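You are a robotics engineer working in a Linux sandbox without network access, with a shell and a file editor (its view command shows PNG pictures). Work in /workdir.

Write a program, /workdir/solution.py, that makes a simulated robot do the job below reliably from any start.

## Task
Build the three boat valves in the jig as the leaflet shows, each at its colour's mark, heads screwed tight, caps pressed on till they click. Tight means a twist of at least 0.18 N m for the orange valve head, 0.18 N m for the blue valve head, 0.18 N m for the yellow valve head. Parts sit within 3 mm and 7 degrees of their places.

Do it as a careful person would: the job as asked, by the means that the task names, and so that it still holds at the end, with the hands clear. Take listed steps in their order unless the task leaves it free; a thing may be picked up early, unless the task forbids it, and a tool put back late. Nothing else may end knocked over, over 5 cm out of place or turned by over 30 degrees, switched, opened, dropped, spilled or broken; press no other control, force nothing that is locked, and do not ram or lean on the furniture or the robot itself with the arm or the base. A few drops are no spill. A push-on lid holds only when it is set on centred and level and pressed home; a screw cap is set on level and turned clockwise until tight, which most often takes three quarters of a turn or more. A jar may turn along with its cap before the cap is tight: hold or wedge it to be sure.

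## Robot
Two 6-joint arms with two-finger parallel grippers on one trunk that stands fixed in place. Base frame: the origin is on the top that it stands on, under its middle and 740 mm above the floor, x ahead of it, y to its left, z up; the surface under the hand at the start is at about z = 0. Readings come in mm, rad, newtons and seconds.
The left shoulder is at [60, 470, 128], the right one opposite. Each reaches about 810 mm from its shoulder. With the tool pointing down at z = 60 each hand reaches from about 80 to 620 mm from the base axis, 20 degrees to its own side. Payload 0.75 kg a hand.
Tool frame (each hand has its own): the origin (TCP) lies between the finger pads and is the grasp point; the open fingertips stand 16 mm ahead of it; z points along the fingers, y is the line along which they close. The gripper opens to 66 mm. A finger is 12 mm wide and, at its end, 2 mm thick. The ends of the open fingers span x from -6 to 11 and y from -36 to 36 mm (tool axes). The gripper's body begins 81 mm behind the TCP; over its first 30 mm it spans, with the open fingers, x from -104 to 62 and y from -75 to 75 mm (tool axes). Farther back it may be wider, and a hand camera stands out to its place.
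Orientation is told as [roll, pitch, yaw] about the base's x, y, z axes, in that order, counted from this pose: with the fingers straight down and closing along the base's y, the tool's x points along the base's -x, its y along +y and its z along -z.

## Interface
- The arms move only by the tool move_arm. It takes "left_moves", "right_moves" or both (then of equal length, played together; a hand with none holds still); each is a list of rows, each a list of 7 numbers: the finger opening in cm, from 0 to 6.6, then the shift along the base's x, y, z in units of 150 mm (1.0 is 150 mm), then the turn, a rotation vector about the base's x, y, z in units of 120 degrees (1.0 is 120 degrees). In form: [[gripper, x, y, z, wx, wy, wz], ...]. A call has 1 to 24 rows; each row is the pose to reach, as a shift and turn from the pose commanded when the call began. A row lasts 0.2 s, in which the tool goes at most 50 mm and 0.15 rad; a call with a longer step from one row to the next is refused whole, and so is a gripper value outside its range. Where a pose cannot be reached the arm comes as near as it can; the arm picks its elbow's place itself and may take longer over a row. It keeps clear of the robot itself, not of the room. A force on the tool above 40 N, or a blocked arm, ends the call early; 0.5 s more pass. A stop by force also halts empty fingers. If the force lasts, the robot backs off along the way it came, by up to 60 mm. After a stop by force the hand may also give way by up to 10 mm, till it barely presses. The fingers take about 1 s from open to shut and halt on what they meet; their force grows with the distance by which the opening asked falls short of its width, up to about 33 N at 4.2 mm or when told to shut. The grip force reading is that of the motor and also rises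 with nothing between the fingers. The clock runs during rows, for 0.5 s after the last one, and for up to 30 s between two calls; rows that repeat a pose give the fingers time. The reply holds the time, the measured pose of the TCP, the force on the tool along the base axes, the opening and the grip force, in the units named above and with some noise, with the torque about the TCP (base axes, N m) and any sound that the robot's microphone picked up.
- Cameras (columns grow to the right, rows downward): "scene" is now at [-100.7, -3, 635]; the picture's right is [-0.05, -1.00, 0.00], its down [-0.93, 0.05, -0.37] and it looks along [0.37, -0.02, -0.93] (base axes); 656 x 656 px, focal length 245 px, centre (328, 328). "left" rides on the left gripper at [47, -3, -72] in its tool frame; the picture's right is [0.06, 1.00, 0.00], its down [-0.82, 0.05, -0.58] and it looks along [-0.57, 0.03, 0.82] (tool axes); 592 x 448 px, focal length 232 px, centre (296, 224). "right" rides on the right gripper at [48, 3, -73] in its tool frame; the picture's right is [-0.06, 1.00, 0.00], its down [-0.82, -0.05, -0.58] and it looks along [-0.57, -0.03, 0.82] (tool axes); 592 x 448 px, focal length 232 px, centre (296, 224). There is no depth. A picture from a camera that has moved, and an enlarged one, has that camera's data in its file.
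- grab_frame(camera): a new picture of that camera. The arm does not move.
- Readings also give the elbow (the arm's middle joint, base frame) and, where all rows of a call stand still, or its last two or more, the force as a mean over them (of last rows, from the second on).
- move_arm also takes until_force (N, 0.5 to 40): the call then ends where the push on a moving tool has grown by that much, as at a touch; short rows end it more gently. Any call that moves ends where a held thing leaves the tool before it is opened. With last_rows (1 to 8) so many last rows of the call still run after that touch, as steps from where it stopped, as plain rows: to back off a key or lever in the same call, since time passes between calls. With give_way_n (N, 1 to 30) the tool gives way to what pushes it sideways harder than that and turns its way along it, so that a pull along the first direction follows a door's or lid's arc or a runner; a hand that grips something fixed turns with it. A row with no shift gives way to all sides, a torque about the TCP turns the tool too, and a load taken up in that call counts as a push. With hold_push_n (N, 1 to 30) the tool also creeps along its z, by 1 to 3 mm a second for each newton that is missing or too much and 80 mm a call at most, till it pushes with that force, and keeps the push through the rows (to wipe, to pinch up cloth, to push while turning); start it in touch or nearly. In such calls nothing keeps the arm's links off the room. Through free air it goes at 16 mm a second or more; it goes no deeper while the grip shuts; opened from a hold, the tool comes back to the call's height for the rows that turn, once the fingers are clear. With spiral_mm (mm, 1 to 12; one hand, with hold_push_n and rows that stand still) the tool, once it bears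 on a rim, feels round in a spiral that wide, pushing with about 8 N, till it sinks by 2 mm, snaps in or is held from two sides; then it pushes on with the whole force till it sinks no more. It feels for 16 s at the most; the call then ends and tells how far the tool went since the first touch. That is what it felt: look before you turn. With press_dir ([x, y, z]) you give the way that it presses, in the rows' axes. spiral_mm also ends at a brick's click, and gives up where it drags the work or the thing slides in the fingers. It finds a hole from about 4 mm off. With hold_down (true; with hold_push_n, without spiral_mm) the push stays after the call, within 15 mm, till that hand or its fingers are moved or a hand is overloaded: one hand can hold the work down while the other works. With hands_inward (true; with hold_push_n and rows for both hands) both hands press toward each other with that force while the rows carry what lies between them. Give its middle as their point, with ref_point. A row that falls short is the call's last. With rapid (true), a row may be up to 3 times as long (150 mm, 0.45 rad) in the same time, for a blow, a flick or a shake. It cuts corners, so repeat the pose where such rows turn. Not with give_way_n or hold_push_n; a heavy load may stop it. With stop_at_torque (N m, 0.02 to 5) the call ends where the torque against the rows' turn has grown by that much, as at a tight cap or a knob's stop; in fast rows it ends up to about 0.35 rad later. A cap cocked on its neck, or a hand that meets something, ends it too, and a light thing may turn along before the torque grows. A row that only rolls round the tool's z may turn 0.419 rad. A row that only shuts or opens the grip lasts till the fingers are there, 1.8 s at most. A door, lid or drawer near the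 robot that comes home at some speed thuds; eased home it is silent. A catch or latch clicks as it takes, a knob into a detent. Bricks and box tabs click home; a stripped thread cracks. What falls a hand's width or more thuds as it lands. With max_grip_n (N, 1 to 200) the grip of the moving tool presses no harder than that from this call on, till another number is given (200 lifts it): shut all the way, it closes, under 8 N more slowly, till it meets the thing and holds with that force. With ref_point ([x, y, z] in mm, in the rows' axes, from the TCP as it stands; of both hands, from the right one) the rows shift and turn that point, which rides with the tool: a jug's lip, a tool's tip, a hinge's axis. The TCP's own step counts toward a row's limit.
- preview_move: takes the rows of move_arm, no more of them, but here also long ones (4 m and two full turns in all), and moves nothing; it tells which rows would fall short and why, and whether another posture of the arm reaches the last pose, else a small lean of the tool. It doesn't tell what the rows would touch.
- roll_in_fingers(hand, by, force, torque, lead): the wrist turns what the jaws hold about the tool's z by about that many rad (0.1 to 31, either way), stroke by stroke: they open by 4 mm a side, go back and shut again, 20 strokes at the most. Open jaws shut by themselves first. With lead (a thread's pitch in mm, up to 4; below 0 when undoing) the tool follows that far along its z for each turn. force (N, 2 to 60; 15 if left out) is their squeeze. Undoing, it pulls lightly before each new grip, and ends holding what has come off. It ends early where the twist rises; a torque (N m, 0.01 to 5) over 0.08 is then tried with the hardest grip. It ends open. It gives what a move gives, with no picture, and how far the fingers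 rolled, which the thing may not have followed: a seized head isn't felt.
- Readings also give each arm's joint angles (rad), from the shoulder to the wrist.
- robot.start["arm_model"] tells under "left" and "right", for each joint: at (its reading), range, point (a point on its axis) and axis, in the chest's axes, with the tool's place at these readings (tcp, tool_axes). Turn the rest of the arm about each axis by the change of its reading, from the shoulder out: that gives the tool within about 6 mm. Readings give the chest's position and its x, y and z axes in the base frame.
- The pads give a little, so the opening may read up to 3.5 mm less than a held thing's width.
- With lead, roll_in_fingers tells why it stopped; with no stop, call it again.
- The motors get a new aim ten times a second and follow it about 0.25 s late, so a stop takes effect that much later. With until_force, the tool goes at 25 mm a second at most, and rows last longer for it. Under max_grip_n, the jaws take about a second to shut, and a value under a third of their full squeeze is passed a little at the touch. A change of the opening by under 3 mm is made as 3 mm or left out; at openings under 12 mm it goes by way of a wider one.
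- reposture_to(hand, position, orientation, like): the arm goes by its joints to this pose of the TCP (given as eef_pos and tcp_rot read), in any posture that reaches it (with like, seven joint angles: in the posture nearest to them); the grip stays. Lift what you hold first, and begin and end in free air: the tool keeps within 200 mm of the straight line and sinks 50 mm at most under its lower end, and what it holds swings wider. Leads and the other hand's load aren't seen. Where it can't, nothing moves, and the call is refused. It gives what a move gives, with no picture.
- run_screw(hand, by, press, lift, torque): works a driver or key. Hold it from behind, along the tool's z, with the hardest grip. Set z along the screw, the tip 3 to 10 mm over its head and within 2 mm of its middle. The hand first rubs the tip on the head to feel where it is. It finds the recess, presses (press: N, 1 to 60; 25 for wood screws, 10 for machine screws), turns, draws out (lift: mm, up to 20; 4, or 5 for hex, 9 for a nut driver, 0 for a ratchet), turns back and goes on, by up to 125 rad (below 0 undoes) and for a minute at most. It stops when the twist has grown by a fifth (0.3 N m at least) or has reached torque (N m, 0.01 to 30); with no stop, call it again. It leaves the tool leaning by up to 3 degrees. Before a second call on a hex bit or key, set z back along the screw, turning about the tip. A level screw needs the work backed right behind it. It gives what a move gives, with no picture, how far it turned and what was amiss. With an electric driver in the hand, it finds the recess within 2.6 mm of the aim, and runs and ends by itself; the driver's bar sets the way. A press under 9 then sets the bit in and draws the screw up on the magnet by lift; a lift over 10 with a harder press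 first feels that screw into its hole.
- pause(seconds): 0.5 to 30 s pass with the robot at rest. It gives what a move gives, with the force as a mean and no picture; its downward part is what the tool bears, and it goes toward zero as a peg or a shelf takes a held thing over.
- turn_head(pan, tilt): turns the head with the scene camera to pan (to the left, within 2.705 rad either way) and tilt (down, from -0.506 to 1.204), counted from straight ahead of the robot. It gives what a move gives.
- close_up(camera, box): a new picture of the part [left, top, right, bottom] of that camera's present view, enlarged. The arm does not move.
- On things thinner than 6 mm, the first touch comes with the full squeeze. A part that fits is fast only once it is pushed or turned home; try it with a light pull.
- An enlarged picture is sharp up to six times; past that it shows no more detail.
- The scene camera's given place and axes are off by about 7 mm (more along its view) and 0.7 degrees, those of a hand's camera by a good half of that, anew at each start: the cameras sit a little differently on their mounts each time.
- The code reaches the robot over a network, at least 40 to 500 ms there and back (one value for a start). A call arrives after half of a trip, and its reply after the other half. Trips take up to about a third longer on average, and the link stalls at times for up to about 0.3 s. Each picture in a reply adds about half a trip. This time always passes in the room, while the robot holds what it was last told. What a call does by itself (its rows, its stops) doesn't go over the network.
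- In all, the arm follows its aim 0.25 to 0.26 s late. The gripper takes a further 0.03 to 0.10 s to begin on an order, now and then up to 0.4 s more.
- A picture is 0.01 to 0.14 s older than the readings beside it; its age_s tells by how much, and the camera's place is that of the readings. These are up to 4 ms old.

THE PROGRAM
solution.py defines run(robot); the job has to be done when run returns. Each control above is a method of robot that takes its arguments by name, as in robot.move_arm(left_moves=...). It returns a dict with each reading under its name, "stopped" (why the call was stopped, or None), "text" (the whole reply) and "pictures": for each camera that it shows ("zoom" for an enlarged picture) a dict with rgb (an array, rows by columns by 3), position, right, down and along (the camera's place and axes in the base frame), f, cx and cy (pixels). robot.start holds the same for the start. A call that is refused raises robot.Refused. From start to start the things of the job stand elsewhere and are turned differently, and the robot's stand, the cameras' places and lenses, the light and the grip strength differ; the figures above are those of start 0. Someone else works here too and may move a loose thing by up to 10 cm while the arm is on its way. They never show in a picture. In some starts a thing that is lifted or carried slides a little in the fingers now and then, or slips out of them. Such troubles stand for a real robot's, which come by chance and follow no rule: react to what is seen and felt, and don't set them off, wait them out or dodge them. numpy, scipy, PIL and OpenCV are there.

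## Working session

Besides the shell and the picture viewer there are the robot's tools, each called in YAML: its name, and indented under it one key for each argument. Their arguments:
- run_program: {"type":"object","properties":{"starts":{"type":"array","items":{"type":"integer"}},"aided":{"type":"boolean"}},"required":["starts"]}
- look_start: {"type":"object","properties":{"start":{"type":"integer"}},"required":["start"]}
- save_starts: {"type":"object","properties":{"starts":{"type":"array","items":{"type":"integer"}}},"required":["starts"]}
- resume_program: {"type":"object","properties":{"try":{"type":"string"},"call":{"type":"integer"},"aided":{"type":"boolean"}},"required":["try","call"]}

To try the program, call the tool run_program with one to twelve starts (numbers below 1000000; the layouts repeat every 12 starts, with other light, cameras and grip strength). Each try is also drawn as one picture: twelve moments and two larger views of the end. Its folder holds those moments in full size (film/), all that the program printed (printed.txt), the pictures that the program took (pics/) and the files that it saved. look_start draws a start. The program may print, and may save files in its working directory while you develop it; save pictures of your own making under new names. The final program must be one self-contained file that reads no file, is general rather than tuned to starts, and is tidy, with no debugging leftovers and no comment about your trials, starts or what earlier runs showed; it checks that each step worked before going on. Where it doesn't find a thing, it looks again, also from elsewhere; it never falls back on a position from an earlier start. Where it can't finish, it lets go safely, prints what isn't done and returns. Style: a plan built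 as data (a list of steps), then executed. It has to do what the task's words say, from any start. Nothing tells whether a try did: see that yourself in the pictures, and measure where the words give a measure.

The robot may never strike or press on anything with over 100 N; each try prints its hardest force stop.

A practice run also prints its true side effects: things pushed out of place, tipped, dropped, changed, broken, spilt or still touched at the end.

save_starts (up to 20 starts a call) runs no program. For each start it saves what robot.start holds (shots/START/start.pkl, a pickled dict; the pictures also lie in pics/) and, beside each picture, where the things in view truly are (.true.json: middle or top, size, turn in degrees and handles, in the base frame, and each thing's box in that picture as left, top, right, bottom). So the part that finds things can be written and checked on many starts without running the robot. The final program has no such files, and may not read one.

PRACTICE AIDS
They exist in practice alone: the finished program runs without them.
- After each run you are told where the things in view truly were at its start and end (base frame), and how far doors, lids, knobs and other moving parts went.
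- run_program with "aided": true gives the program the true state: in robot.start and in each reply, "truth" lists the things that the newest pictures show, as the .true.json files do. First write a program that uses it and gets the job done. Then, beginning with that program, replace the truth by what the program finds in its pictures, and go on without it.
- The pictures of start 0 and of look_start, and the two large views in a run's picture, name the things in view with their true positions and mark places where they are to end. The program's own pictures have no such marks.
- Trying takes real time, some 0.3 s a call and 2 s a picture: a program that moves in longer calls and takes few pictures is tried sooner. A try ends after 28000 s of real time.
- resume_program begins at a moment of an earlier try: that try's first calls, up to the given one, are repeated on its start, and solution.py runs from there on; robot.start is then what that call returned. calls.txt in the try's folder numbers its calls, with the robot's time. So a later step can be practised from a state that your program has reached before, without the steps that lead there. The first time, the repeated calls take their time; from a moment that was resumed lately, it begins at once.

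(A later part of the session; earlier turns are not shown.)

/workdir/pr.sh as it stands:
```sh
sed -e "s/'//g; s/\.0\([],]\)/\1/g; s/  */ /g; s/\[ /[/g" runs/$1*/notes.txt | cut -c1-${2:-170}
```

```bash
cd /workdir && sh pr.sh 038_start120 200 | awk '/===== seal yellow/{f=1} /===== poppet orange/{if(f)exit} f' | grep -v "jig off\|#[0-9]* jig\|base off\|preview\|flipped" | cut -c1-200
```

```text
[667] ===== seal yellow
[667] travel right 25 1
[669] fetch black seal left False slant 0
[669] travel left 28 1
[671] #111 0.84 black seal sup 0.99 n 102 [460.25 327.74 -1.4 ] yaw 0.0 tilt 2.4 TRUE [459, 332, 4] yaw -30.0 tilt 0 err [1.41 -4.26 -1.4 ]
[673] #112 0.70 black seal sup 0.95 n 101 [460.34 327.36 -1.15] yaw 0.0 tilt 1.9 TRUE [459, 332, 4] yaw -30.0 tilt 0 err [1.47 -4.62 -1.15]
[679] press 5.0/0/0/0.2 3.4/0/-2/0.3 3.1/0/0/0.2 1.6/0/-0/0.2 -0.4/0/-0/0.5
[681] gripped 5.3 15.3
[682] #113 held black seal sup 0.82 n 87 [459.24 328.8 -0.58] yaw 0.1 tilt 0.4 TRUE [458, 334, 4] yaw -26.0 tilt 0 err [1.27 -5.19 -0.58]
[682] held change [1.45 -0.41 0.84 0.29 0.27 0. ] 5.3
[682] tips [-5.54 -19.82 1.72]
[685] spot [150. 0.] 1.4787793334710982e-06
[685] travel left 26 3
[694] press 10.1/0/-1/1.0 9.0/0/-1/0.5 7.6/0/0/0.4 6.3/1/5/0.1 6.3/3/6/0.0
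[698] travel left 29 1
[701] fetch black seal right True slant 0
[701] travel right 25 1
[704] #114 0.70 black seal sup 1.00 n 82 [150.93 4.3 0.17] yaw -60.0 tilt 1.4 TRUE [150, 7, 4] yaw -86.0 tilt 0 err [0.92 -2.6 0.17]
[706] #115 0.77 black seal sup 0.89 n 103 [150.84 4.29 0.52] yaw -60.0 tilt 1.5 TRUE [150, 7, 4] yaw -86.0 tilt 0 err [0.83 -2.61 0.52]
[714] press 4.8/0/-2/0.6 4.1/0/-1/1.5 3.3/0/-1/0.7 3.2/0/-1/0.7 1.3/0/-2/1.3 0.5/0/1/0.5 0.2/0/-1/0.5
[716] gripped 5.3 15.1
[717] #116 held black seal sup 0.84 n 91 [150.65 2.37 0.53] yaw -60.0 tilt 0.4 TRUE [150, 5, 4] yaw -82.0 tilt 0 err [0.66 -2.6 0.53]
[717] held change [2.28 -0.78 -0.25 0.2 0.35 0. ] 5.3
[717] tips [14.22 14.38 -0.09]
[718] STOPPED stopped in row 4 (right hand): the held thing left the tool; the commanded pose is now the measured one
[718] TEXT [stopped in row 4 (right hand): the held thing left the tool; the commanded pose is now the measured one]
The yellow valves seal, attempt 1: the right hand was stopped: stopped in row 4 (right hand): the held thing left the tool; the commanded pose is now the measured one
[720] travel right 42 1
[724] survey [(blue head, [95, -224], 0.95), (yellow head, [413, -342], 0.94), (orange head, [372, -229], 0.94), (orange cap, [182, -410], 0.91), (yellow cap, [283, -439], 0.91), (blue cap, [362, -412
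[724] patches [(black, -60, 0), (white, -100, -580), (white, 0, -40), (white, 0, 40), (white, 60, 0)]
[725] fetch black seal right True slant 0
[725] travel right 26 1
[728] #117 0.74 black seal sup 1.00 n 92 [150.64 1.6 0.04] yaw -0.0 tilt 1.7 TRUE [150, 5, 4] yaw -81.0 tilt 0 err [0.62 -3.28 0.04]
[730] #118 0.74 black seal sup 0.90 n 102 [150.64 1.75 0.55] yaw -0.0 tilt 1.5 TRUE [150, 5, 4] yaw -81.0 tilt 0 err [0.61 -3.14 0.55]
[736] press 4.8/0/-1/2.2 3.1/0/-1/1.0 1.2/0/-0/1.0 0.6/0/0/1.5 0.3/0/-1/1.7
[738] gripped 5.3 15.3
[739] #119 held black seal sup 0.82 n 92 [150.62 3.71 0.37] yaw 0.0 tilt 0.4 TRUE [150, 6, 4] yaw -87.0 tilt 0 err [0.62 -2.26 0.37]
[739] held change [-1.43 -0.85 -0.12 0.25 0.33 -0. ] 5.3
[739] tips [19.56 -4.92 2.6 ]
[741] travel right 17 3
[744] #120 held black seal sup 0.64 n 95 [267.02 -199.68 63.35] yaw -30.4 tilt 0.4 TRUE [268, -196, 65] yaw -120.0 tilt 1 err [-0.96 -3.66 2.35]
[744] held change [0.3 -0.49 1.45 0.23 0.01 -0. ] 5.3
The yellow valves seal, attempt 2: the black seal has slid in the fingers
[747] spot [285. -330.] 0.0
[747] travel right 16 1
[754] press 9.7/0/1/1.2 8.0/0/1/0.4 6.3/0/-0/0.2 5.8/4/8/0.2
[758] travel right 38 1
[762] survey [(yellow head, [413, -342], 0.95), (blue head, [95, -224], 0.95), (orange head, [372, -229], 0.94), (orange cap, [183, -410], 0.91), (yellow cap, [283, -439], 0.91), (blue cap, [362, -412
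[762] patches [(black, -60, 0), (white, -100, -580), (white, 0, -40), (white, 0, 40), (white, 60, 0)]
[763] fetch black seal right True slant 0
[763] travel right 28 1
[765] #121 0.76 black seal sup 1.00 n 87 [284.52 -328.94 -0.22] yaw 0.0 tilt 1.9 TRUE [287, -325, 4] yaw -135.0 tilt 0 err [-2.39 -3.84 -0.22]
[767] #122 0.77 black seal sup 0.96 n 99 [284.62 -328.78 0.31] yaw 0.0 tilt 1.4 TRUE [287, -325, 4] yaw -135.0 tilt 0 err [-2.31 -3.71 0.3 ]
[772] press 4.1/0/-0/2.5 3.7/0/-1/2.1 2.3/0/-1/0.3 0.1/0/0/0.8
[774] gripped 5.3 14.3
[775] #123 held black seal sup 0.86 n 90 [285.13 -329.31 0.34] yaw 0.0 tilt 0.4 TRUE [287, -326, 4] yaw -135.0 tilt 0 err [-1.85 -3.29 0.34]
[775] held change [-0.11 -1.04 -0.18 0.16 0.35 0. ] 5.3
[775] tips [10.07 -17.24 2.7 ]
[777] travel right 17 3
[780] #124 held black seal sup 0.80 n 94 [269.77 -201.46 64.08] yaw 14.8 tilt 0.2 TRUE [271, -197, 67] yaw -122.0 tilt 0 err [-1.23 -4.44 1.08]
[780] held change [0.42 -0.27 1.63 0.3 0.18 -0. ] 5.3
The yellow valves seal, attempt 3: the black seal has slid in the fingers
[783] spot [285. -330.] 0.0
[783] travel right 17 1
[790] press 12.0/0/0/0.6 9.2/0/1/0.6 5.8/0/-1/2.0 5.1/4/8/0.3
[794] travel right 38 1
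[798] survey [(blue head, [95, -224], 0.95), (yellow head, [414, -342], 0.95), (orange head, [372, -229], 0.94), (yellow cap, [283, -439], 0.91), (orange cap, [183, -410], 0.91), (blue cap, [362, -412
[798] patches [(black, -60, 0), (white, -100, -580), (white, 0, -40), (white, 0, 40), (white, 60, 0)]
[799] fetch black seal right True slant 0
[799] travel right 28 1
[801] #125 0.78 black seal sup 0.98 n 87 [285.99 -328.9 -0.1 ] yaw 0.0 tilt 1.7 TRUE [288, -325, 4] yaw -137.0 tilt 0 err [-1.93 -3.82 -0.1 ]
[803] #126 0.76 black seal sup 0.92 n 101 [285.82 -329.01 0.39] yaw 0.0 tilt 1.5 TRUE [288, -325, 4] yaw -137.0 tilt 0 err [-2.1 -3.94 0.39]
[806] press 2.5/0/1/0.0 0.3/0/-0/0.8
[808] gripped 5.3 13.4
[809] #127 held black seal sup 0.85 n 93 [285.9 -328.52 0.34] yaw 0.0 tilt 0.4 TRUE [288, -325, 4] yaw -137.0 tilt 0 err [-2.08 -3.51 0.34]
[809] held change [-0.06 -1.08 -0.26 0.17 0.37 0. ] 5.3
[809] tips [10.02 -17.23 2.62]
[811] travel right 17 3
[812] STOPPED stopped in row 10 (right hand): the held thing left the tool; the commanded pose is now the measured one
[812] TEXT [stopped in row 10 (right hand): the held thing left the tool; the commanded pose is now the measured one]
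The yellow valves seal, attempt 4: the right hand was stopped: stopped in row 10 (right hand): the held thing left the tool; the commanded pose is now the measured one
[814] travel right 39 1
[818] survey [(blue head, [95, -224], 0.95), (yellow head, [414, -342], 0.95), (orange head, [372, -229], 0.94), (orange cap, [183, -410], 0.91), (yellow cap, [283, -439], 0.91), (blue cap, [362, -412
[818] patches [(black, -60, 0), (black, 280, -200), (white, -100, -580), (white, 0, -40), (white, 0, 40), (white, 60, 0)]
[818] travel right -5 1
[821] #129 yellow base sup 0.72 n 46 [269.25 -199.66 13.79] yaw 89.3 tilt 0.1 TRUE [269, -195, 30] yaw 89.0 tilt 0 err [0.24 -4.62 0.79]
[821] #130 top black seal sup 0.22 n 91 [269.44 -199.38 44.22] yaw 89.4 tilt 19.9 TRUE [273, -181, 40] yaw -115.0 tilt 57 err [-2.24 -18.04 7.98]
[821] top [0.22 -0.2 30.43] [(seal, [273, -181, 40], -115, 57), (poppet, [272, -188, 50], 55, 56), (base, [269, -195, 30], 89, 0)]
[824] #132 yellow base sup 0.95 n 38 [269.05 -198.97 14.71] yaw 89.4 tilt 0.3 TRUE [269, -195, 30] yaw 89.0 tilt 0 err [0.04 -3.89 1.71]
[824] #133 top black seal sup 0.14 n 94 [268.92 -198.77 43.73] yaw 90.5 tilt 15.3 TRUE [273, -181, 40] yaw -115.0 tilt 57 err [-4.47 -16.78 7.58]
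[824] top [0.06 0.11 29.02] [(seal, [273, -181, 40], -115, 57), (poppet, [272, -188, 50], 55, 56), (base, [269, -195, 30], 89, 0)]
[828] #135 yellow base sup 0.72 n 46 [268.7 -200.64 13.9 ] yaw 89.0 tilt 0.1 TRUE [269, -195, 30] yaw 89.0 tilt 0 err [-0.3 -5.63 0.9 ]
[828] #136 top black seal sup 0.18 n 112 [268.68 -200.51 40.71] yaw 88.7 tilt 16.2 TRUE [273, -181, 40] yaw -115.0 tilt 57 err [-4.22 -18.4 4.56]
[828] top [0.11 0.03 26.81] [(seal, [273, -181, 40], -115, 57), (poppet, [272, -188, 50], 55, 56), (base, [269, -195, 30], 89, 0)]
[835] press 3.6/0/0/0.4 1.9/0/0/0.6 -0.8/0/-0/0.1
[837] centre 43.3 [(seal, [274, -175, 44], -105, 69), (poppet, [272, -188, 50], 53, 58), (base, [270, -195, 30], 90, 0)]
[838] centred 66.1 [(seal, [274, -175, 43], -105, 69), (poppet, [272, -188, 49], 53, 58), (base, [270, -195, 30], 90, 0)]
[846] press 3.4/0/-0/0.1 1.2/0/-0/0.8 -0.4/0/-1/0.6
[848] centre 42.9 [(seal, [271, -174, 42], -133, 78), (poppet, [271, -190, 49], 49, 62), (base, [270, -196, 30], 90, 0)]
[849] centred 66.1 [(seal, [270, -174, 42], -133, 78), (poppet, [271, -190, 49], 49, 62), (base, [270, -196, 30], 90, 0)]
[853] #140 yellow base sup 0.61 n 44 [269.78 -200.1 13.76] yaw 89.6 tilt 0.1 TRUE [270, -196, 30] yaw 90.0 tilt 0 err [-0.23 -4.07 0.76]
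[853] #141 top black seal sup 0.24 n 67 [270. -200.18 36.64] yaw 89.6 tilt 3.2 TRUE [270, -174, 42] yaw -133.0 tilt 78 err [-0.21 -26.11 -1.36]
[853] top [-0.12 -0.23 22.88] [(seal, [270, -174, 42], -133, 78), (poppet, [271, -190, 49], 49, 62), (base, [270, -196, 30], 90, 0)]
[856] #143 yellow base sup 0.87 n 38 [270.11 -199.6 14.47] yaw 89.5 tilt 0.3 TRUE [270, -196, 30] yaw 90.0 tilt 0 err [0.1 -3.52 1.47]
[856] #144 top black seal sup 0.13 n 122 [269.5 -198.87 47.54] yaw 88.9 tilt 7.2 TRUE [270, -174, 42] yaw -133.0 tilt 78 err [-0.06 -24.63 9.51]
[856] top [0.56 0.6 33.08] [(seal, [270, -174, 42], -133, 78), (poppet, [271, -190, 49], 49, 62), (base, [270, -196, 30], 90, 0)]
The yellow valves seal, attempt 5: the black seal is not where it was set
[859] travel right 64 1
[863] survey [(yellow head, [414, -342], 0.95), (blue head, [95, -224], 0.95), (orange head, [372, -229], 0.95), (yellow cap, [283, -439], 0.91), (orange cap, [183, -410], 0.91), (blue cap, [362, -412
[863] patches [(black, -60, 0), (black, 280, -180), (white, -100, -580), (white, 0, -40), (white, 0, 40), (white, 60, 0)]
[864] travel right 34 1
[869] lying 10 [(133, [270, -178, 41], 78, np.float64(0.76), np.float64(0.92), True)]
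[869] #145 lying black seal sup 1.00 n 0 [270.56 -181.79 40.67] yaw 96.2 tilt 78.4 TRUE [270, -174, 42] yaw -133.0 tilt 78 err [0.28 -3.88 -0.53]
[870] fetch black seal right False slant 48
[870] travel right 20 1
[873] #146 lying black seal sup 0.90 n 30 [269.54 -181.42 40.62] yaw 96.4 tilt 78.8 TRUE [270, -174, 42] yaw -133.0 tilt 78 err [-0.76 -3.5 -0.6 ]
[875] #147 lying black seal sup 0.93 n 40 [269.54 -181.06 40.47] yaw 95.8 tilt 79.1 TRUE [270, -174, 42] yaw -133.0 tilt 78 err [-0.73 -3.14 -0.78]
[876] press
[878] press
[880] press
[882] press
[884] STOPPED stopped in row 5 (right hand): the force on the tool passed its limit at 46 N (the readings are from after the stop); the commanded pose is now the measured one
[884] TEXT [stops so far: 1, the hardest at 46 N, stopped in row 5 (right hand): the force on the tool passed its limit at 46 N (the readings are from after the stop); the commanded pose is now the me
The yellow valves seal, attempt 6: the right hand was stopped: stopped in row 5 (right hand): the force on the tool passed its limit at 46 N (the readings are from after the stop); the commanded pose 
[885] TEXT [stops so far: 1, the hardest at 46 N]
[886] TEXT [stops so far: 1, the hardest at 46 N]
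[886] travel right 40 1
[887] TEXT [stops so far: 1, the hardest at 46 N]
[888] TEXT [stops so far: 1, the hardest at 46 N]
[891] survey [(yellow head, [414, -342], 0.95), (blue head, [95, -224], 0.95), (orange head, [372, -229], 0.94), (orange cap, [183, -410], 0.91), (yellow cap, [283, -439], 0.91), (blue cap, [362, -412
[891] patches [(black, -60, 0), (black, 280, -180), (white, -100, -580), (white, 0, -40), (white, 0, 40), (white, 60, 0)]
[892] travel right 34 1
[893] TEXT [stops so far: 1, the hardest at 46 N]
[894] TEXT [stops so far: 1, the hardest at 46 N]
[896] TEXT [stops so far: 1, the hardest at 46 N]
[897] lying 30 [(74, [264, -176, 42], 75, np.float64(0.82), np.float64(0.89), True)]
[897] #148 lying black seal sup 1.00 n 0 [263.2 -180.13 41.28] yaw 76.9 tilt 75.3 TRUE [265, -173, 42] yaw -136.0 tilt 75 err [-1.06 -3.33 0.3 ]
[898] fetch black seal right False slant 48
[898] travel right 23 1
[899] TEXT [stops so far: 1, the hardest at 46 N]
[900] TEXT [stops so far: 1, the hardest at 46 N]
[901] TEXT [stops so far: 1, the hardest at 46 N]
[902] #149 lying black seal sup 0.80 n 149 [264.2 -181.57 41.92] yaw 77.4 tilt 77.0 TRUE [265, -173, 42] yaw -136.0 tilt 75 err [-0.08 -4.74 0.82]
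[903] TEXT [stops so far: 1, the hardest at 46 N]
[904] #150 lying black seal sup 0.82 n 155 [264.21 -181.39 42.1 ] yaw 77.3 tilt 77.5 TRUE [265, -173, 42] yaw -136.0 tilt 75 err [-0.05 -4.56 0.97]
[905] TEXT [stops so far: 1, the hardest at 46 N]
[905] press
[906] TEXT [stops so far: 1, the hardest at 46 N]
[907] TEXT [stops so far: 1, the hardest at 46 N]
[907] gripped 4.2 14.4
[908] #151 held black seal sup 0.19 n 85 [263.26 -181.95 44.91] yaw 77.4 tilt 77.7 TRUE [264, -173, 44] yaw -161.0 tilt 82 err [-0.02 -5.11 1.76]
[908] held change [-1.35 -0.31 -1.34 -0.06 -0.03 -0.03] 4.2
[908] tips [-0.8 21.13 1.89]
[909] TEXT [stops so far: 1, the hardest at 46 N]
[911] spot [150. -150.] 3.52019892386405e-06
[911] travel right 15 1
[912] TEXT [stops so far: 1, the hardest at 46 N]
[913] TEXT [stops so far: 1, the hardest at 46 N]
[914] TEXT [stops so far: 1, the hardest at 46 N]
[915] TEXT [stops so far: 1, the hardest at 46 N]
[916] TEXT [stops so far: 1, the hardest at 46 N]
[917] TEXT [stops so far: 1, the hardest at 46 N]
[917] press 10.6/0/3/0.9 10.4/3/9/1.1
[918] TEXT [stops so far: 1, the hardest at 46 N]
[919] TEXT [stops so far: 1, the hardest at 46 N]
[920] TEXT [stops so far: 1, the hardest at 46 N]
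[921] TEXT [stops so far: 1, the hardest at 46 N]
[922] fetch black seal right True slant 0
[922] travel right 30 1
[923] TEXT [stops so far: 1, the hardest at 46 N]
[924] #152 0.73 black seal sup 1.00 n 86 [148.14 -145.18 -0.26] yaw -89.9 tilt 1.6 TRUE [149, -142, 4] yaw 67.0 tilt 0 err [-0.88 -3.08 -0.26]
[925] TEXT [stops so far: 1, the hardest at 46 N]
[926] #153 0.78 black seal sup 0.90 n 102 [148.42 -145.09 0.28] yaw -89.9 tilt 1.6 TRUE [149, -142, 4] yaw 67.0 tilt 0 err [-0.59 -2.98 0.28]
[927] TEXT [stops so far: 1, the hardest at 46 N]
[928] TEXT [stops so far: 1, the hardest at 46 N]
[929] TEXT [stops so far: 1, the hardest at 46 N]
[930] TEXT [stops so far: 1, the hardest at 46 N]
[931] TEXT [stops so far: 1, the hardest at 46 N]
[931] press 3.3/0/1/0.6 1.2/0/-1/1.6 1.2/0/-2/1.4 -0.4/0/0/0.5
[932] TEXT [stops so far: 1, the hardest at 46 N]
[933] TEXT [stops so far: 1, the hardest at 46 N]
[933] gripped 5.3 15.6
[934] #154 held black seal sup 0.86 n 90 [146.85 -145.51 0.45] yaw -89.8 tilt 0.4 TRUE [147, -143, 4] yaw 68.0 tilt 0 err [-0.14 -2.48 0.45]
[934] held change [1. -1. -0.32 0.14 0.33 0. ] 5.3
[934] tips [5.09 19.34 0.67]
[935] TEXT [stops so far: 1, the hardest at 46 N]
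[936] travel right 16 3
[937] TEXT [stops so far: 1, the hardest at 46 N]
[938] TEXT [stops so far: 1, the hardest at 46 N]
[939] #155 held black seal sup 0.80 n 90 [267.9 -199.14 61.95] yaw -120.5 tilt 0.6 TRUE [269, -196, 65] yaw 37.0 tilt 0 err [-1.08 -3.11 0.95]
[939] held change [0.09 -0.01 -0.01 -0.02 0.09 0. ] 5.3
[939] #157 yellow base sup 0.71 n 86 [269.24 -199.37 14.1 ] yaw 88.0 tilt 0.2 TRUE [270, -196, 30] yaw 90.0 tilt 0 err [-0.69 -3.4 1.1 ]
[940] TEXT [stops so far: 1, the hardest at 46 N]
[941] TEXT [stops so far: 1, the hardest at 46 N]
[942] TEXT [stops so far: 1, the hardest at 46 N]
[943] TEXT [stops so far: 1, the hardest at 46 N]
[944] TEXT [stops so far: 1, the hardest at 46 N]
[944] press 4.2/0/-1/1.1 3.2/0/1/1.2 1.0/0/0/0.8 0.2/0/-1/1.2
[945] TEXT [stops so far: 1, the hardest at 46 N]
[946] TEXT [stops so far: 1, the hardest at 46 N]
[947] TEXT [stops so far: 1, the hardest at 46 N]
[947] press -1.8/0/0/2.1
[948] TEXT [stops so far: 1, the hardest at 46 N]
[949] TEXT [stops so far: 1, the hardest at 46 N]
[950] TEXT [stops so far: 1, the hardest at 46 N]
[950] press -0.9/0/0/1.5
[951] TEXT [stops so far: 1, the hardest at 46 N]
[952] TEXT [stops so far: 1, the hardest at 46 N]
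[953] TEXT [stops so far: 1, the hardest at 46 N]
[953] press -0.7/0/0/1.2
[954] TEXT [stops so far: 1, the hardest at 46 N]
[955] TEXT [stops so far: 1, the hardest at 46 N]
[956] TEXT [stops so far: 1, the hardest at 46 N]
[957] TEXT [stops so far: 1, the hardest at 46 N]
[958] TEXT [stops so far: 1, the hardest at 46 N]
[959] TEXT [stops so far: 1, the hardest at 46 N]
[959] press 5.3/0/1/0.9 3.7/0/0/0.3 2.4/0/1/0.3 0.3/0/-1/1.2
[960] TEXT [stops so far: 1, the hardest at 46 N]
[961] TEXT [stops so far: 1, the hardest at 46 N]
[961] press 1.9/0/-0/0.9 0.1/0/1/1.1
[961] set black seal 0.09973864043834624
[962] TEXT [stops so far: 1, the hardest at 46 N]
[963] TEXT [stops so far: 1, the hardest at 46 N]
[964] TEXT [stops so far: 1, the hardest at 46 N]
[965] TEXT [stops so far: 1, the hardest at 46 N]
[966] TEXT [stops so far: 1, the hardest at 46 N]
[967] #159 yellow base sup 0.96 n 47 [269.51 -199.62 13.64] yaw 89.3 tilt 0.1 TRUE [270, -195, 30] yaw 90.0 tilt 0 err [-0.49 -4.58 0.64]
[967] #160 top black seal sup 0.87 n 93 [269.39 -199.13 44.55] yaw 89.2 tilt 4.5 TRUE [269, -194, 49] yaw 37.0 tilt 2 err [0.09 -5.02 -0.46]
[967] top [0.41 0.13 30.91] [(seal, [269, -194, 49], 37, 2), (poppet, [267, -189, 49], 49, 61), (base, [270, -195, 30], 90, 0)]
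[967] seal [-0.71 0.63] 38.88693004470903 86.39918516717144
[968] TEXT [stops so far: 1, the hardest at 46 N]
[969] TEXT [stops so far: 1, the hardest at 46 N]
[970] TEXT [stops so far: 1, the hardest at 46 N]
[971] TEXT [stops so far: 1, the hardest at 46 N]
[971] press 2.6/0/-1/0.6 0.4/0/-1/1.0 0.3/0/-0/1.1
[972] TEXT [stops so far: 1, the hardest at 46 N]
[973] TEXT [stops so far: 1, the hardest at 46 N]
[974] TEXT [stops so far: 1, the hardest at 46 N]
[975] TEXT [stops so far: 1, the hardest at 46 N]
[976] TEXT [stops so far: 1, the hardest at 46 N]
[977] TEXT [stops so far: 1, the hardest at 46 N]
[977] press 5.2/0/-0/1.2 4.0/0/0/1.4 1.4/0/-2/0.7 -1.0/0/0/1.5
[978] TEXT [stops so far: 1, the hardest at 46 N]
[979] TEXT [stops so far: 1, the hardest at 46 N]
[980] TEXT [stops so far: 1, the hardest at 46 N]
[981] TEXT [stops so far: 1, the hardest at 46 N]
[982] TEXT [stops so far: 1, the hardest at 46 N]
[983] TEXT [stops so far: 1, the hardest at 46 N]
[984] TEXT [stops so far: 1, the hardest at 46 N]
[984] press 5.8/0/-0/0.9 4.4/0/-1/1.3 3.9/0/0/2.2 2.9/0/-1/1.0 0.3/0/-0/0.7
[985] TEXT [stops so far: 1, the hardest at 46 N]
[986] TEXT [stops so far: 1, the hardest at 46 N]
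[987] TEXT [stops so far: 1, the hardest at 46 N]
[988] TEXT [stops so far: 1, the hardest at 46 N]
[989] TEXT [stops so far: 1, the hardest at 46 N]
[990] TEXT [stops so far: 1, the hardest at 46 N]
[991] TEXT [stops so far: 1, the hardest at 46 N]
[992] TEXT [stops so far: 1, the hardest at 46 N]
[993] TEXT [stops so far: 1, the hardest at 46 N]
[994] TEXT [stops so far: 1, the hardest at 46 N]
[995] TEXT [stops so far: 1, the hardest at 46 N]
[996] TEXT [stops so far: 1, the hardest at 46 N]
[997] TEXT [stops so far: 1, the hardest at 46 N]
[998] TEXT [stops so far: 1, the hardest at 46 N]
[999] TEXT [stops so far: 1, the hardest at 46 N]
[1000] TEXT [stops so far: 1, the hardest at 46 N]
[1001] TEXT [stops so far: 1, the hardest at 46 N]
[1002] TEXT [stops so far: 1, the hardest at 46 N]
[1002] press 16.8/0/0/0.1 14.7/0/-2/0.8 14.2/0/0/0.8 13.9/2/4/0.1 13.9/5/5/0.2 13.7/7/6/0.3 13.3/9/7/0.2 11.9/10/10/0.6 11.6/12/9/0.7 10.0/12/9/0.6 8.8/12/11/1.0 7.4/12/10/0.8 6.0/13/9/0.9 5.2/14/12/0
[1003] TEXT [stops so far: 1, the hardest at 46 N]
[1003] pushed black seal 0.23164187571862271 False
[1004] TEXT [stops so far: 1, the hardest at 46 N]
[1005] TEXT [stops so far: 1, the hardest at 46 N]
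[1006] TEXT [stops so far: 1, the hardest at 46 N]
[1007] TEXT [stops so far: 1, the hardest at 46 N]
[1008] TEXT [stops so far: 1, the hardest at 46 N]
[1009] #162 yellow base sup 0.96 n 45 [270.11 -199.57 14. ] yaw 89.8 tilt 0.1 TRUE [271, -195, 30] yaw 90.0 tilt 0 err [-0.9 -4.53 1. ]
[1009] #163 top black seal sup 0.79 n 84 [270.25 -199.32 32.39] yaw 89.9 tilt 5.8 TRUE [270, -194, 35] yaw 37.0 tilt 0 err [-0.09 -5.1 1.37]
[1009] top [0.21 -0.14 18.4 ] [(seal, [270, -194, 35], 37, 0), (poppet, [269, -190, 50], 52, 55), (base, [271, -195, 30], 90, 0)]
```

View /workdir/runs/038_start120/film.png

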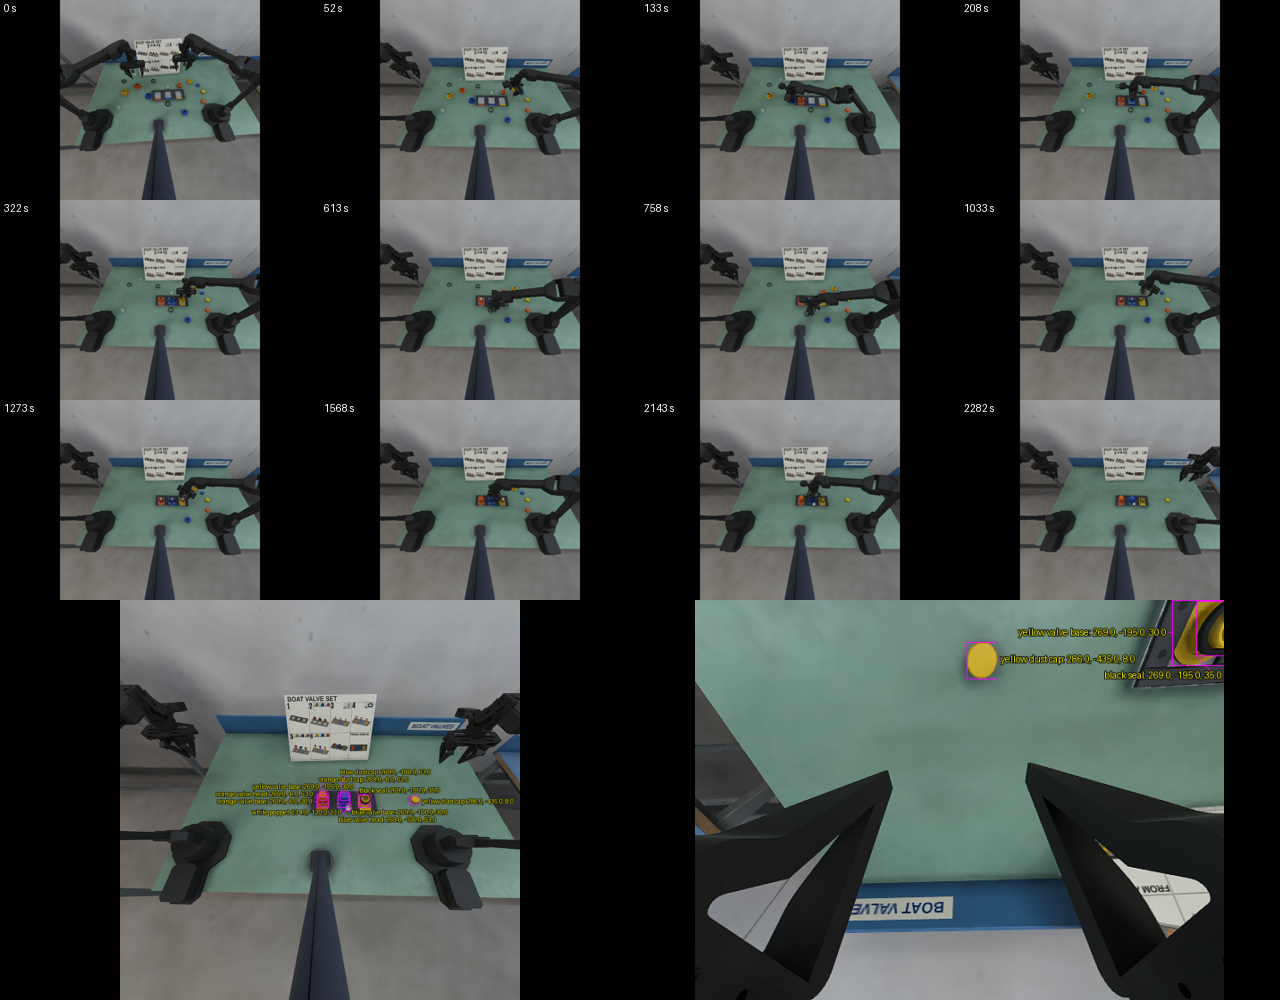

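```bash
cd /workdir && sh pr.sh 038_start120 220 | grep -v "TEXT \[stops" | awk '/===== poppet yellow/{c++} c==2{print} /head, attempt 1/{if(c==2)exit}' | grep -v "jig off\|#[0-9]* jig\|base off\|preview\|flipped" | cut -c1-220
```

```text
[1246] ===== poppet yellow
[1246] travel right 16 3
[1251] #210 yellow base sup 0.80 n 182 [270.28 -199.48 13.87] yaw 89.7 tilt 0.1 TRUE [271, -195, 30] yaw 90.0 tilt 0 err [-0.73 -4.45 0.87]
[1251] #211 top white poppet sup 0.52 n 21 [270.45 -199.3 33.09] yaw 89.7 tilt 0.8 TRUE [269, -190, 50] yaw 52.0 tilt 55 err [1.47 -9.11 -3.91]
[1251] top [0.15 -0.18 19.22] [(seal, [270, -194, 35], 37, 0), (poppet, [269, -190, 50], 52, 55), (base, [271, -195, 30], 90, 0)]
[1251] ===== head yellow
[1252] fetch yellow head right True slant 0
[1252] travel right 20 1
[1254] #212 0.92 yellow head sup 0.95 n 120 [413.67 -341.58 1.27] yaw -0.0 tilt 0.4 TRUE [416, -337, 14] yaw 126.0 tilt 0 err [-2.29 -4.66 1.27]
[1256] #213 0.92 yellow head sup 0.94 n 145 [413.86 -341.68 0.91] yaw -0.0 tilt 0.3 TRUE [416, -337, 14] yaw 126.0 tilt 0 err [-2.07 -4.71 0.91]
[1260] press 3.5/0/-1/1.5 1.8/0/-1/1.4 0.4/0/-0/1.1
[1262] gripped 47.9 24.6
[1263] #214 held yellow head sup 0.79 n 156 [414.39 -342.7 0.74] yaw -0.0 tilt 0.3 TRUE [417, -338, 14] yaw 126.0 tilt 0 err [-2.53 -4.71 0.74]
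[1263] held change [-0.05 -0.29 -0.42 -0.05 0.29 0. ] 47.9
[1263] tips [1.99 0.87 3.93]
[1265] travel right 17 3
[1268] #215 held yellow head sup 0.75 n 156 [268.85 -200.18 63.48] yaw 30.0 tilt 0.4 TRUE [270, -196, 77] yaw 156.0 tilt 0 err [-1.07 -4.13 0.48]
[1268] held change [0.14 0.04 0.15 -0.06 0.26 0. ] 47.9
[1268] #217 yellow base sup 0.87 n 69 [269.79 -198.56 13.69] yaw 89.6 tilt 0.3 TRUE [271, -195, 30] yaw 90.0 tilt 0 err [-1.12 -3.52 0.69]
[1274] press 4.1/0/-0/0.9 3.0/0/-1/0.6 2.3/0/-0/0.3 0.6/0/-2/0.7 -0.5/0/-1/0.8
[1283] press 6.3/0/0/1.3 4.3/0/-1/0.4 4.2/0/-0/0.4 3.8/0/-0/0.9 3.6/0/1/0.7 2.3/0/3/0.6 1.7/1/2/0.1 1.4/3/2/0.2 -1.3/0/2/0.9
[1283] set yellow head -1.2959362414686098
[1290] #219 yellow base sup 0.97 n 37 [267.2 -200.62 14.42] yaw 90.1 tilt 0.2 TRUE [269, -195, 30] yaw 89.0 tilt 0 err [-1.86 -5.6 1.42]
[1290] #220 top yellow head sup 0.72 n 148 [267.81 -200.22 48.12] yaw 90.1 tilt 1.7 TRUE [269, -195, 61] yaw 156.0 tilt 3 err [-1.17 -5.64 1.12]
[1290] top [0.37 -0.72 33.7 ] [(seal, [270, -195, 35], 36, 0), (poppet, [268, -190, 49], 46, 63), (base, [269, -195, 30], 89, 0), (head, [269, -195, 61], 156, 3)]
[1292] press 0.3/0/-2/1.4
[1299] press 6.2/0/-0/0.7 3.3/0/-1/1.2 3.2/0/0/1.4 1.1/0/-0/0.8 -0.2/0/-1/0.7
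[1303] stroke 4.813999894872675 [2.17 -0.74 52.72] [0.06 -0.03 0.02] [-2.1 -5. 7.2]
[1308] #222 yellow base sup 1.00 n 35 [267.51 -200.47 14.25] yaw 89.3 tilt 0.2 TRUE [270, -195, 30] yaw 88.0 tilt 0 err [-2.56 -5.46 1.25]
[1308] #223 top yellow head sup 0.83 n 145 [268.16 -200.66 47.49] yaw 89.3 tilt 2.9 TRUE [270, -195, 60] yaw -118.0 tilt 3 err [-1.76 -4.95 1.47]
[1308] top [-0.21 -0.79 33.24] [(seal, [270, -195, 35], 35, 0), (poppet, [270, -200, 50], -138, 72), (base, [270, -195, 30], 88, 0), (head, [270, -195, 60], -118, 3)]
[1312] press 2.3/0/-2/0.5 0.4/0/-1/0.2 -0.8/0/-1/0.8
[1316] stroke 4.806999796780872 [1.85 -1.79 52.2 ] [-0.03 -0.04 0.05] [-2.8 -6.2 9.1]
[1321] #225 yellow base sup 1.00 n 36 [267.66 -200.62 14.11] yaw 89.8 tilt 0.3 TRUE [270, -195, 30] yaw 89.0 tilt 0 err [-2.42 -5.62 1.11]
[1321] #226 top yellow head sup 0.76 n 147 [268.26 -200.23 47.05] yaw 89.8 tilt 3.1 TRUE [269, -195, 60] yaw -34.0 tilt 4 err [-1.48 -5.29 1.03]
[1321] top [0.4 -0.76 32.93] [(seal, [270, -195, 35], 35, 0), (poppet, [272, -191, 50], 100, 72), (base, [270, -195, 30], 89, 0), (head, [269, -195, 60], -34, 4)]
[1329] press 3.7/0/-4/0.8 3.6/0/-1/0.2 2.4/0/-1/0.7 0.8/0/-0/0.7 0.7/0/-0/0.4 0.8/0/-3/0.6 -0.1/0/-2/0.5
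[1333] stroke 4.817000162592614 [2.11 -0.7 52.75] [-0.1 0.07 0.01] [0.1 -1.8 7.7]
[1338] #228 yellow base sup 1.00 n 35 [267.99 -200.1 14.03] yaw 90.4 tilt 0.2 TRUE [270, -195, 30] yaw 90.0 tilt 0 err [-2.08 -5.09 1.03]
[1338] #229 top yellow head sup 0.84 n 146 [268.68 -200.09 47.19] yaw 90.5 tilt 3.8 TRUE [270, -194, 60] yaw 52.0 tilt 5 err [-2.01 -5.47 1.16]
[1338] top [-0.01 -0.82 33.16] [(seal, [270, -194, 35], 37, 0), (poppet, [273, -198, 50], 17, 71), (base, [270, -195, 30], 90, 0), (head, [270, -194, 60], 52, 5)]
[1346] press 5.1/0/-2/1.8 2.7/0/-2/0.4 1.0/0/-2/0.8 1.0/0/-2/0.4 1.0/0/-0/0.5 0.9/0/0/0.5 -0.3/0/0/0.1
[1350] stroke 4.79800010481591 [2.15 -1.37 52.21] [-0.02 0.05 0. ] [-2.2 -4. 6.3]
[1355] #231 yellow base sup 1.00 n 36 [268.46 -200.64 14.13] yaw 89.3 tilt 0.2 TRUE [271, -195, 30] yaw 89.0 tilt 0 err [-2.61 -5.63 1.13]
[1355] #232 top yellow head sup 0.70 n 145 [268.96 -200.19 47.42] yaw 89.3 tilt 2.5 TRUE [270, -195, 60] yaw 139.0 tilt 4 err [-1.52 -5.55 1.41]
[1355] top [0.44 -0.63 33.29] [(seal, [271, -195, 35], 35, 0), (poppet, [271, -190, 50], 155, 72), (base, [271, -195, 30], 89, 0), (head, [270, -195, 60], 139, 4)]
[1358] press 2.9/0/-1/0.8 0.4/0/-1/0.1
[1362] stroke 4.811999651644139 [3.31 -1.53 53.93] [-0.04 0.04 0.02] [-0.6 -2.6 6.4]
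[1365] TEXT [heard: thud, stops so far: 1, the hardest at 46 N]
[1367] #234 yellow base sup 0.97 n 35 [268.16 -201.09 14.28] yaw 90.2 tilt 0.2 TRUE [270, -196, 30] yaw 90.0 tilt 0 err [-1.9 -5.08 1.28]
[1367] #235 top yellow head sup 0.26 n 136 [268.93 -200.78 34.83] yaw 90.2 tilt 0.9 TRUE [909, -1011, -722] yaw 94.0 tilt 140 err [-640.1 810.43 770.83]
[1367] top [0.29 -0.84 20.55] [(seal, [270, -195, 35], 36, 0), (base, [270, -196, 30], 90, 0)]
[1371] #237 yellow base sup 0.91 n 33 [269.92 -199.37 13.94] yaw 89.5 tilt 0.2 TRUE [270, -196, 30] yaw 90.0 tilt 0 err [-0.01 -3.36 0.94]
[1371] #238 top yellow head sup 0.29 n 124 [269.71 -199.46 38.31] yaw 89.5 tilt 0.8 TRUE [909, -1012, -722] yaw 94.0 tilt 140 err [-639.14 812.41 774.31]
[1371] top [-0.11 0.31 24.37] [(seal, [270, -195, 35], 36, 0), (base, [270, -196, 30], 90, 0)]
[1375] #240 yellow base sup 1.00 n 38 [269.37 -201.47 13.68] yaw 89.6 tilt 0.1 TRUE [270, -196, 30] yaw 90.0 tilt 0 err [-0.6 -5.44 0.68]
[1375] #241 top yellow head sup 0.29 n 120 [269.36 -200.88 36.31] yaw 89.6 tilt 1.9 TRUE [909, -1012, -722] yaw 94.0 tilt 140 err [-639.67 811.57 772.3 ]
[1375] top [0.55 0.04 22.63] [(seal, [270, -195, 35], 36, 0), (base, [270, -196, 30], 90, 0)]
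[1381] press 1.2/0/-2/0.7 0.2/0/-1/0.7
[1383] centre 46.0 [(seal, [270, -195, 35], 36, 0), (base, [269, -196, 30], 90, 0)]
[1384] centred 65.7 [(seal, [270, -195, 35], 36, 0), (base, [269, -195, 30], 90, 0)]
[1390] press -0.1/0/-1/0.9
[1392] centre 46.0 [(seal, [269, -195, 35], 36, 0), (base, [269, -195, 30], 89, 0)]
[1393] centred 65.7 [(seal, [269, -195, 35], 36, 0), (base, [269, -195, 30], 89, 0)]
[1397] #245 yellow base sup 1.00 n 38 [269.17 -200.13 13.94] yaw 89.7 tilt 0.2 TRUE [269, -195, 30] yaw 89.0 tilt 0 err [0.18 -5.08 0.94]
[1397] #246 top yellow head sup 0.33 n 120 [269.51 -200.35 33.39] yaw 89.7 tilt 0.5 TRUE [909, -1012, -722] yaw 94.0 tilt 140 err [-639.4 811.75 769.39]
[1397] top [-0.28 -0.33 19.45] [(seal, [269, -195, 35], 36, 0), (base, [269, -195, 30], 89, 0)]
[1400] #248 yellow base sup 0.97 n 32 [268.96 -199.37 13.68] yaw 89.3 tilt 0.2 TRUE [269, -195, 30] yaw 89.0 tilt 0 err [0.03 -4.36 0.68]
[1400] #249 top yellow head sup 0.26 n 125 [268.63 -199.76 40.29] yaw 89.3 tilt 1.1 TRUE [909, -1012, -722] yaw 94.0 tilt 140 err [-640.43 811.97 776.28]
[1400] top [-0.41 0.43 26.61] [(seal, [269, -195, 35], 36, 0), (base, [269, -195, 30], 89, 0)]
The yellow valves head, attempt 1: the yellow head is not where it was set
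```

```bash
cd /workdir && cat src/e_look.py
```

```text
# ------------------------------------------------------------------ looking

KINDS_OF = {**{colour: ("base", "head", "cap") for colour in COLOURS}, "white": ("poppet",), "black": ("seal",)}


def shade_of(colour):
    """The mask that shows a part of this colour even where it lies on the dark jig."""
    return "rubber" if colour == "black" else colour


def spin_doubt(part, doubt):
    """Only a base shows how it is turned."""
    return doubt if part.kind == "base" else 1e-3


class Observer:
    """Takes pictures, and keeps the calibration and the room up to date from them."""

    def __init__(self, robot):
        self.robot = robot
        self.arms = [Arm(robot, side) for side in ("left", "right")]
        self.calibration = Calibration(self.arms)
        self.room = Room(self.arms, self.calibration)
        self.balance, self.overview = {}, None

    def shot(self, name, picture, camera_now):
        shot = Shot(picture, camera_now, self.balance.get(name))
        self.balance[name] = shot.balance
        return shot

    def scene_shot(self, box=None):
        reply = self.robot.close_up(camera="scene", box=box) if box else self.robot.grab_frame(camera="scene")
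        picture = reply["pictures"]["zoom" if box else "scene"]
        shot = self.shot("scene", picture, lambda: camera_of(picture) @ nudge(self.calibration.scene_error))
        shot.tell_rubber_from(self.calibration.jig)
        return shot

    def table_shot(self, xs, ys):
        """An enlarged picture of a part of the table."""
        pixels, size = self.overview.project([(x, y, 0) for x in xs for y in ys]), self.overview.size
        half = min(np.ptp(pixels, axis=0).max() / 2, size.min() / 2)
        middle = np.clip((pixels.min(0) + pixels.max(0)) / 2, half, size - half)
        return self.scene_shot([int(value) for value in (*(middle - half), *(middle + half))])

    def hand_shot(self, arm, hide_fingers=True):
        picture = self.robot.grab_frame(camera=arm.side)["pictures"][arm.side]
        joints = arm.solve(camera_of(picture) @ inverse(arm.mount), arm.joints)
        arm.joints = joints = arm.joints if joints is None else joints
        shot = self.shot(arm.side, picture, lambda: arm.eye(joints))
        for loop in finger_outlines(arm.width) if hide_fingers else ():
            shot.block(shot.project(loop, arm.tool))
        shot.tell_rubber_from(self.calibration.jig)
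        return shot

    def learn(self, shot, fit, true_pose, **options):
        """Calibrates on a thing fitted in a shot; true_pose(seen) tells where it must be.
        Returns where the thing is now seen, or None if the fit is not plausible."""
        relative = inverse(shot.camera) @ fit.pose

        def miss():
            seen = shot.camera_now() @ relative
            return change_of(inverse(seen) @ true_pose(seen))
        plausible = self.calibration.learn(miss, fit, **options)
        shot.camera = shot.camera_now()
        return shot.camera @ relative if plausible else None

    def learn_jig(self, shot, guess):
        """Calibrates on the jig in a shot. Returns whether it was seen."""
        fit = shot.fit(jig_pieces(self.room.pocket_of), guess, [30, 30, 30, 0.1, 0.1, 0.1], (14, 12, 8, 5, 3, 2, 2))
        trace("jig", shot, fit)
        return fit.support > 0.5 and fit.count > 60 and self.learn(shot, fit, lambda _: self.calibration.jig) is not None

    def learn_fingers(self, arm):
        """Calibrates a hand's camera on its own fingers. Returns whether they were seen."""
        shot = self.hand_shot(arm, hide_fingers=False)
        fit = shot.fit(finger_edges(arm.width), arm.tool, [6, 6, 6, 0.006, 0.006, 0.006], (24, 16, 8, 4, 2))
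        trace("fingers", shot, fit)
        return fit.support > 0.5 and self.learn(shot, fit, lambda _: arm.tool, noise=(0.1, 0.002)) is not None

    def find_jig(self):
        for tilt in (1.05, 1.2, 0.9):
            self.robot.turn_head(pan=0.0, tilt=tilt)
            self.overview = self.scene_shot()
            shot = self.table_shot((20, 700), (-330, 330))
            marks = marks_in(shot)
            if marks:
                pose, self.room.pocket_of = marks
                self.calibration.jig_place[:] = (*pose[:2, 3], 0, yaw_of(pose))
                if self.learn_jig(shot, pose):
                    self.overview.camera = self.overview.camera_now()
                    self.room.leaflet, self.room.rail = table_ends(self.overview)
                    return
        raise Trouble("the jig is not to be seen")

    def unexplained(self, shot, shade):
        """A copy of a shot in which all that is known to have this shade is hidden."""
        rest = copy.copy(shot)
        rest.clear = shot.clear.copy()
        rest.hide([part for part in self.room.parts if part.likely and shade_of(part.colour) == shade])
        if shade in COLOURS:
            mark = rectangle(MARK_X, self.room.pocket_of[shade], *np.add(MARK_HALF, 1.5), JIG_TOP)
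            rest.block(rest.project(mark, self.calibration.jig))
        return rest

    def take_in(self, shots):
        """Notes the parts that stand on the table, and where else patches of the parts' colours are."""
        self.room.add([Part(kind, colour, pose, score) for shot in shots for colour, kinds in KINDS_OF.items()
                       for score, kind, pose in shot.standing_parts(kinds, colour, self.room.on_free_table)])
        for shot in shots:
            for colour in KINDS_OF:
                rest = self.unexplained(shot, shade_of(colour))
                for place, size in rest.patches(shade_of(colour), 12):
                    in_the_open = self.room.on_free_table(place[:2]) and rest.table_share(place[:2], 45) > 0.35
                    if size < 110 and (in_the_open or self.room.off_jig(place) < 25):
                        self.room.patches.append((colour, place))

    def survey(self, afresh=True):
        """Lists the loose parts that the scene camera sees."""
        if afresh:
            self.room.loose, self.room.patches = [], []
        self.take_in([self.table_shot((-100, 650), ys) for ys in ((170, 640), (-240, 240), (-640, -170))])
        note("survey", [(str(p), np.round(p.pose[:2, 3]).tolist(), round(p.score, 2)) for p in self.room.loose])
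        note("patches", sorted({(c, *(np.round(p[:2] / 20) * 20).astype(int).tolist()) for c, p in self.room.patches}))

    def find_lying(self, shots, kind, colour, near):
        """The part of a kind that two shots show near a place, however it lies, or None."""
        shade, found = shade_of(colour), []
        pieces, doubt = part_pieces(kind, shade), [8, 8, 8, 0.25, 0.25, 0.3 if kind == "base" else 1e-3]
        first, second = (self.unexplained(shot, shade) for shot in shots)
        tried = []  # dev
        for place in first.crowds(shade, near, RADIUS[kind]):
            floors = (0, JIG_TOP, JIG_TOP + 18) if self.room.off_jig(place) < 20 else (0,)
            guesses = (guess for guess in first.lying_guesses(kind, shade, place, floors) if self.room.has_room(kind, guess[1]))
            guesses = [(-score - second.match(kind, shade, pose, 6)[0], pose) for score, pose in islice(guesses, 80)]
            for pose in by_cost(guesses)[:30]:
                fits = [Fit(pose, 0, 0, 0)]
                for shot, reaches in zip(shots * 2, ((8, 5, 3), (10, 6, 4, 3), (4, 2), (3, 2))):
                    fits.append(shot.fit(pieces, fits[-1].pose, doubt, reaches, known=0.3 * fits[-1].weight))
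                pose, support = fits[-1].pose, np.mean([fit.support for fit in fits[-2:]])
                cover = np.mean([shot.match(kind, shade, pose, 2)[0] for shot in (first, second)])
                part = Part(kind, colour, pose, 1.0)
                tried.append((round(sum(map(evidence, fits[-2:]))), np.round(carry(pose, (0, 0, HEIGHT[kind] / 2))).tolist(), round(tilt_of(pose) / DEG), round(cover, 2), round(support, 2), self.room.bears(part)))  # dev
                if cover > 0.2 and support > 0.62 and self.room.bears(part):
                    found.append((-sum(map(evidence, fits[-2:])), part))
        note("lying", len(tried), sorted(tried, reverse=True)[:1])
        if not found:
            return None
        best = by_cost(found)[0]
        trace("lying " + str(best), shots[1], Fit(best.pose, best.score, 0, 0), pieces)
        if best.standing:
            best.pose = on_table(best.pose)
        return best

    def measure_lying(self, shot, part):
        """Measures a part that does not stand on the table in a hand's shot. Returns whether it is there."""
        pieces, up = part_pieces(part.kind, shade_of(part.colour)), np.r_[part.pose[2, :3], 0, 0, 0]
        fit = shot.fit(pieces, part.pose, [2, 2, 2, 0.04, 0.04, spin_doubt(part, 0.05)], (8, 5, 3, 2), known=2 * np.outer(up, up))
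        trace("lying " + str(part), shot, fit, pieces)
        if fit.support > 0.45:
            part.pose = fit.pose
        return fit.support > 0.45

    def measure_standing(self, shot, part):
        """Measures a part on the table in a hand's shot. Returns whether it is there, the right way up."""
        score, pose = shot.match(part.kind, part.colour, part.pose, int(18 * shot.scale_at(part.pose[:3, 3])))
        doubt = [4, 4, 3, 0.03, 0.03, spin_doubt(part, 0.3)]
        fit = shot.fit(part.pieces, pose, doubt, (8, 5, 3, 2))
        trace("%.2f %s" % (score, part), shot, fit, part.pieces)
        if score < 0.5 or fit.support < 0.5:
            return False
        if part.kind != "seal":
            flipped = shot.fit(part.pieces, lifted(pose, HEIGHT[part.kind]) @ POINT_DOWN, doubt, (8, 5, 3, 2))
            note("flipped", part.kind, round(evidence(fit)), round(evidence(flipped)), round(flipped.support, 2))
            if evidence(flipped) > 0.88 * evidence(fit):
                return False
        seen = self.learn(shot, fit, on_table, rows=slice(2, 5), noise=(1.0, 0.01))
        if seen is None:
            return False
        fit = shot.fit(part.pieces, on_table(seen), [4, 4, 0.2, 0.003, 0.003, spin_doubt(part, 0.3)], (3, 2))
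        part.pose = on_table(fit.pose)
        return True

    @staticmethod
    def measure_held(shot, arm):
        """Measures how a part sits in the fingers, and hides it in the shot.
        Returns how far it is from where it was taken to be."""
        part, before = arm.part, arm.held
        fit = shot.fit(part.pieces, arm.tool @ arm.held, [2, 2, 0.7, 0.008, 0.008, spin_doubt(part, 0.06)], (10, 6, 4, 2, 2))
        trace("held " + str(part), shot, fit, part.pieces)
        note("held change", gap(arm.held, inverse(arm.tool) @ fit.pose), arm.width)
        if fit.support < 0.45:
            return np.inf
        arm.held, part.pose = inverse(arm.tool) @ fit.pose, fit.pose
        shot.hide([part])
        return np.linalg.norm(gap(before, arm.held)[:3])

    def measure_pocket(self, shot, colour):
        """Where a pocket's floor is as this shot has it."""
        clear = shot.clear.copy()
        shot.hide(self.room.parts)
        fit = shot.fit(jig_pieces(self.room.pocket_of), self.calibration.jig, [4, 4, 2, 0.005, 0.005, 0.01], (10, 8, 5, 3, 2))
        trace("jig", shot, fit)
        shot.clear = clear
        if fit.support < 0.5 or fit.count < 40:
            raise Trouble("the jig is not to be seen")
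        return fit.pose @ inverse(self.calibration.jig) @ self.room.pocket(colour)

    def measure_valve(self, shot, colour):
        """Where a valve's foot is as this shot has it: that of its base, or else its pocket's floor."""
        built, foot = self.room.built[colour], self.measure_pocket(shot, colour)
        note("jig off", gap(self.room.pocket(colour), foot))
        if not built:
            return foot
        pieces = valve_pieces(built)
        fit = shot.fit(pieces, foot, [1.5, 1.5, 0.1, 0.002, 0.002, 0.04], (6, 4, 3, 2))
        trace(colour + " base", shot, fit, pieces)
        note("base off", gap(foot, fit.pose))
        askew = apart(foot, fit.pose) > 2.3 or abs(yaw_of(inverse(foot) @ fit.pose)) > 3.3 * DEG
        if fit.support < 0.45 or (askew and not built[0].seated):
            raise Askew(f"the {colour} valve does not look as it should")
        return fit.pose

    @staticmethod
    def measure_top(shot, part, foot):
        """How a part sits on its valve, as a pose over the foot, or None if it is not there."""
        neck, fits = shot.outline(SHAPES["base"][-1], foot), []
        starts = [(height, 0, 0) for height in np.arange(SEAT[part.kind], ENTRY[part.kind] + 1, 4)]
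        if part.kind == "seal":
            starts += [(REST["seal"] - 17 * tilt, tilt, way) for tilt in (0.14, 0.3) for way in np.arange(6) * 60 * DEG]
        for height, tilt, way in starts:
            pose = guess = foot @ frame((0, 0, height), turn((tilt * np.sin(way), -tilt * np.cos(way), 0)))
            sway = 0.15 if part.kind == "seal" else 0.03
            for reaches in ((5, 3), (3, 2)):
                edges = shot.edges(part.pieces, pose)
                x, y, z = carry(inverse(foot) @ pose, edges.points).T
                seen = (z > NECK_TOP - 1) | (np.hypot(x, y) < 8)
                seen |= depth_inside(neck, shot.project(edges.points, pose)) < -2.5
                fit = shot.fit(Edges(*(rows[seen] for rows in edges)), guess, [0.5, 0.5, 4, sway, sway, 1e-3], reaches, pose)
                pose = fit.pose
            fits.append(fit)
        fit = max(fits, key=lambda fit: fit.support * min(fit.count, 90))
        trace("top " + str(part), shot, fit, part.pieces)
        note("top", (inverse(foot) @ fit.pose)[:3, 3], stack(foot[:3, 3]))
        return inverse(foot) @ fit.pose if fit.support > 0.45 else None
```

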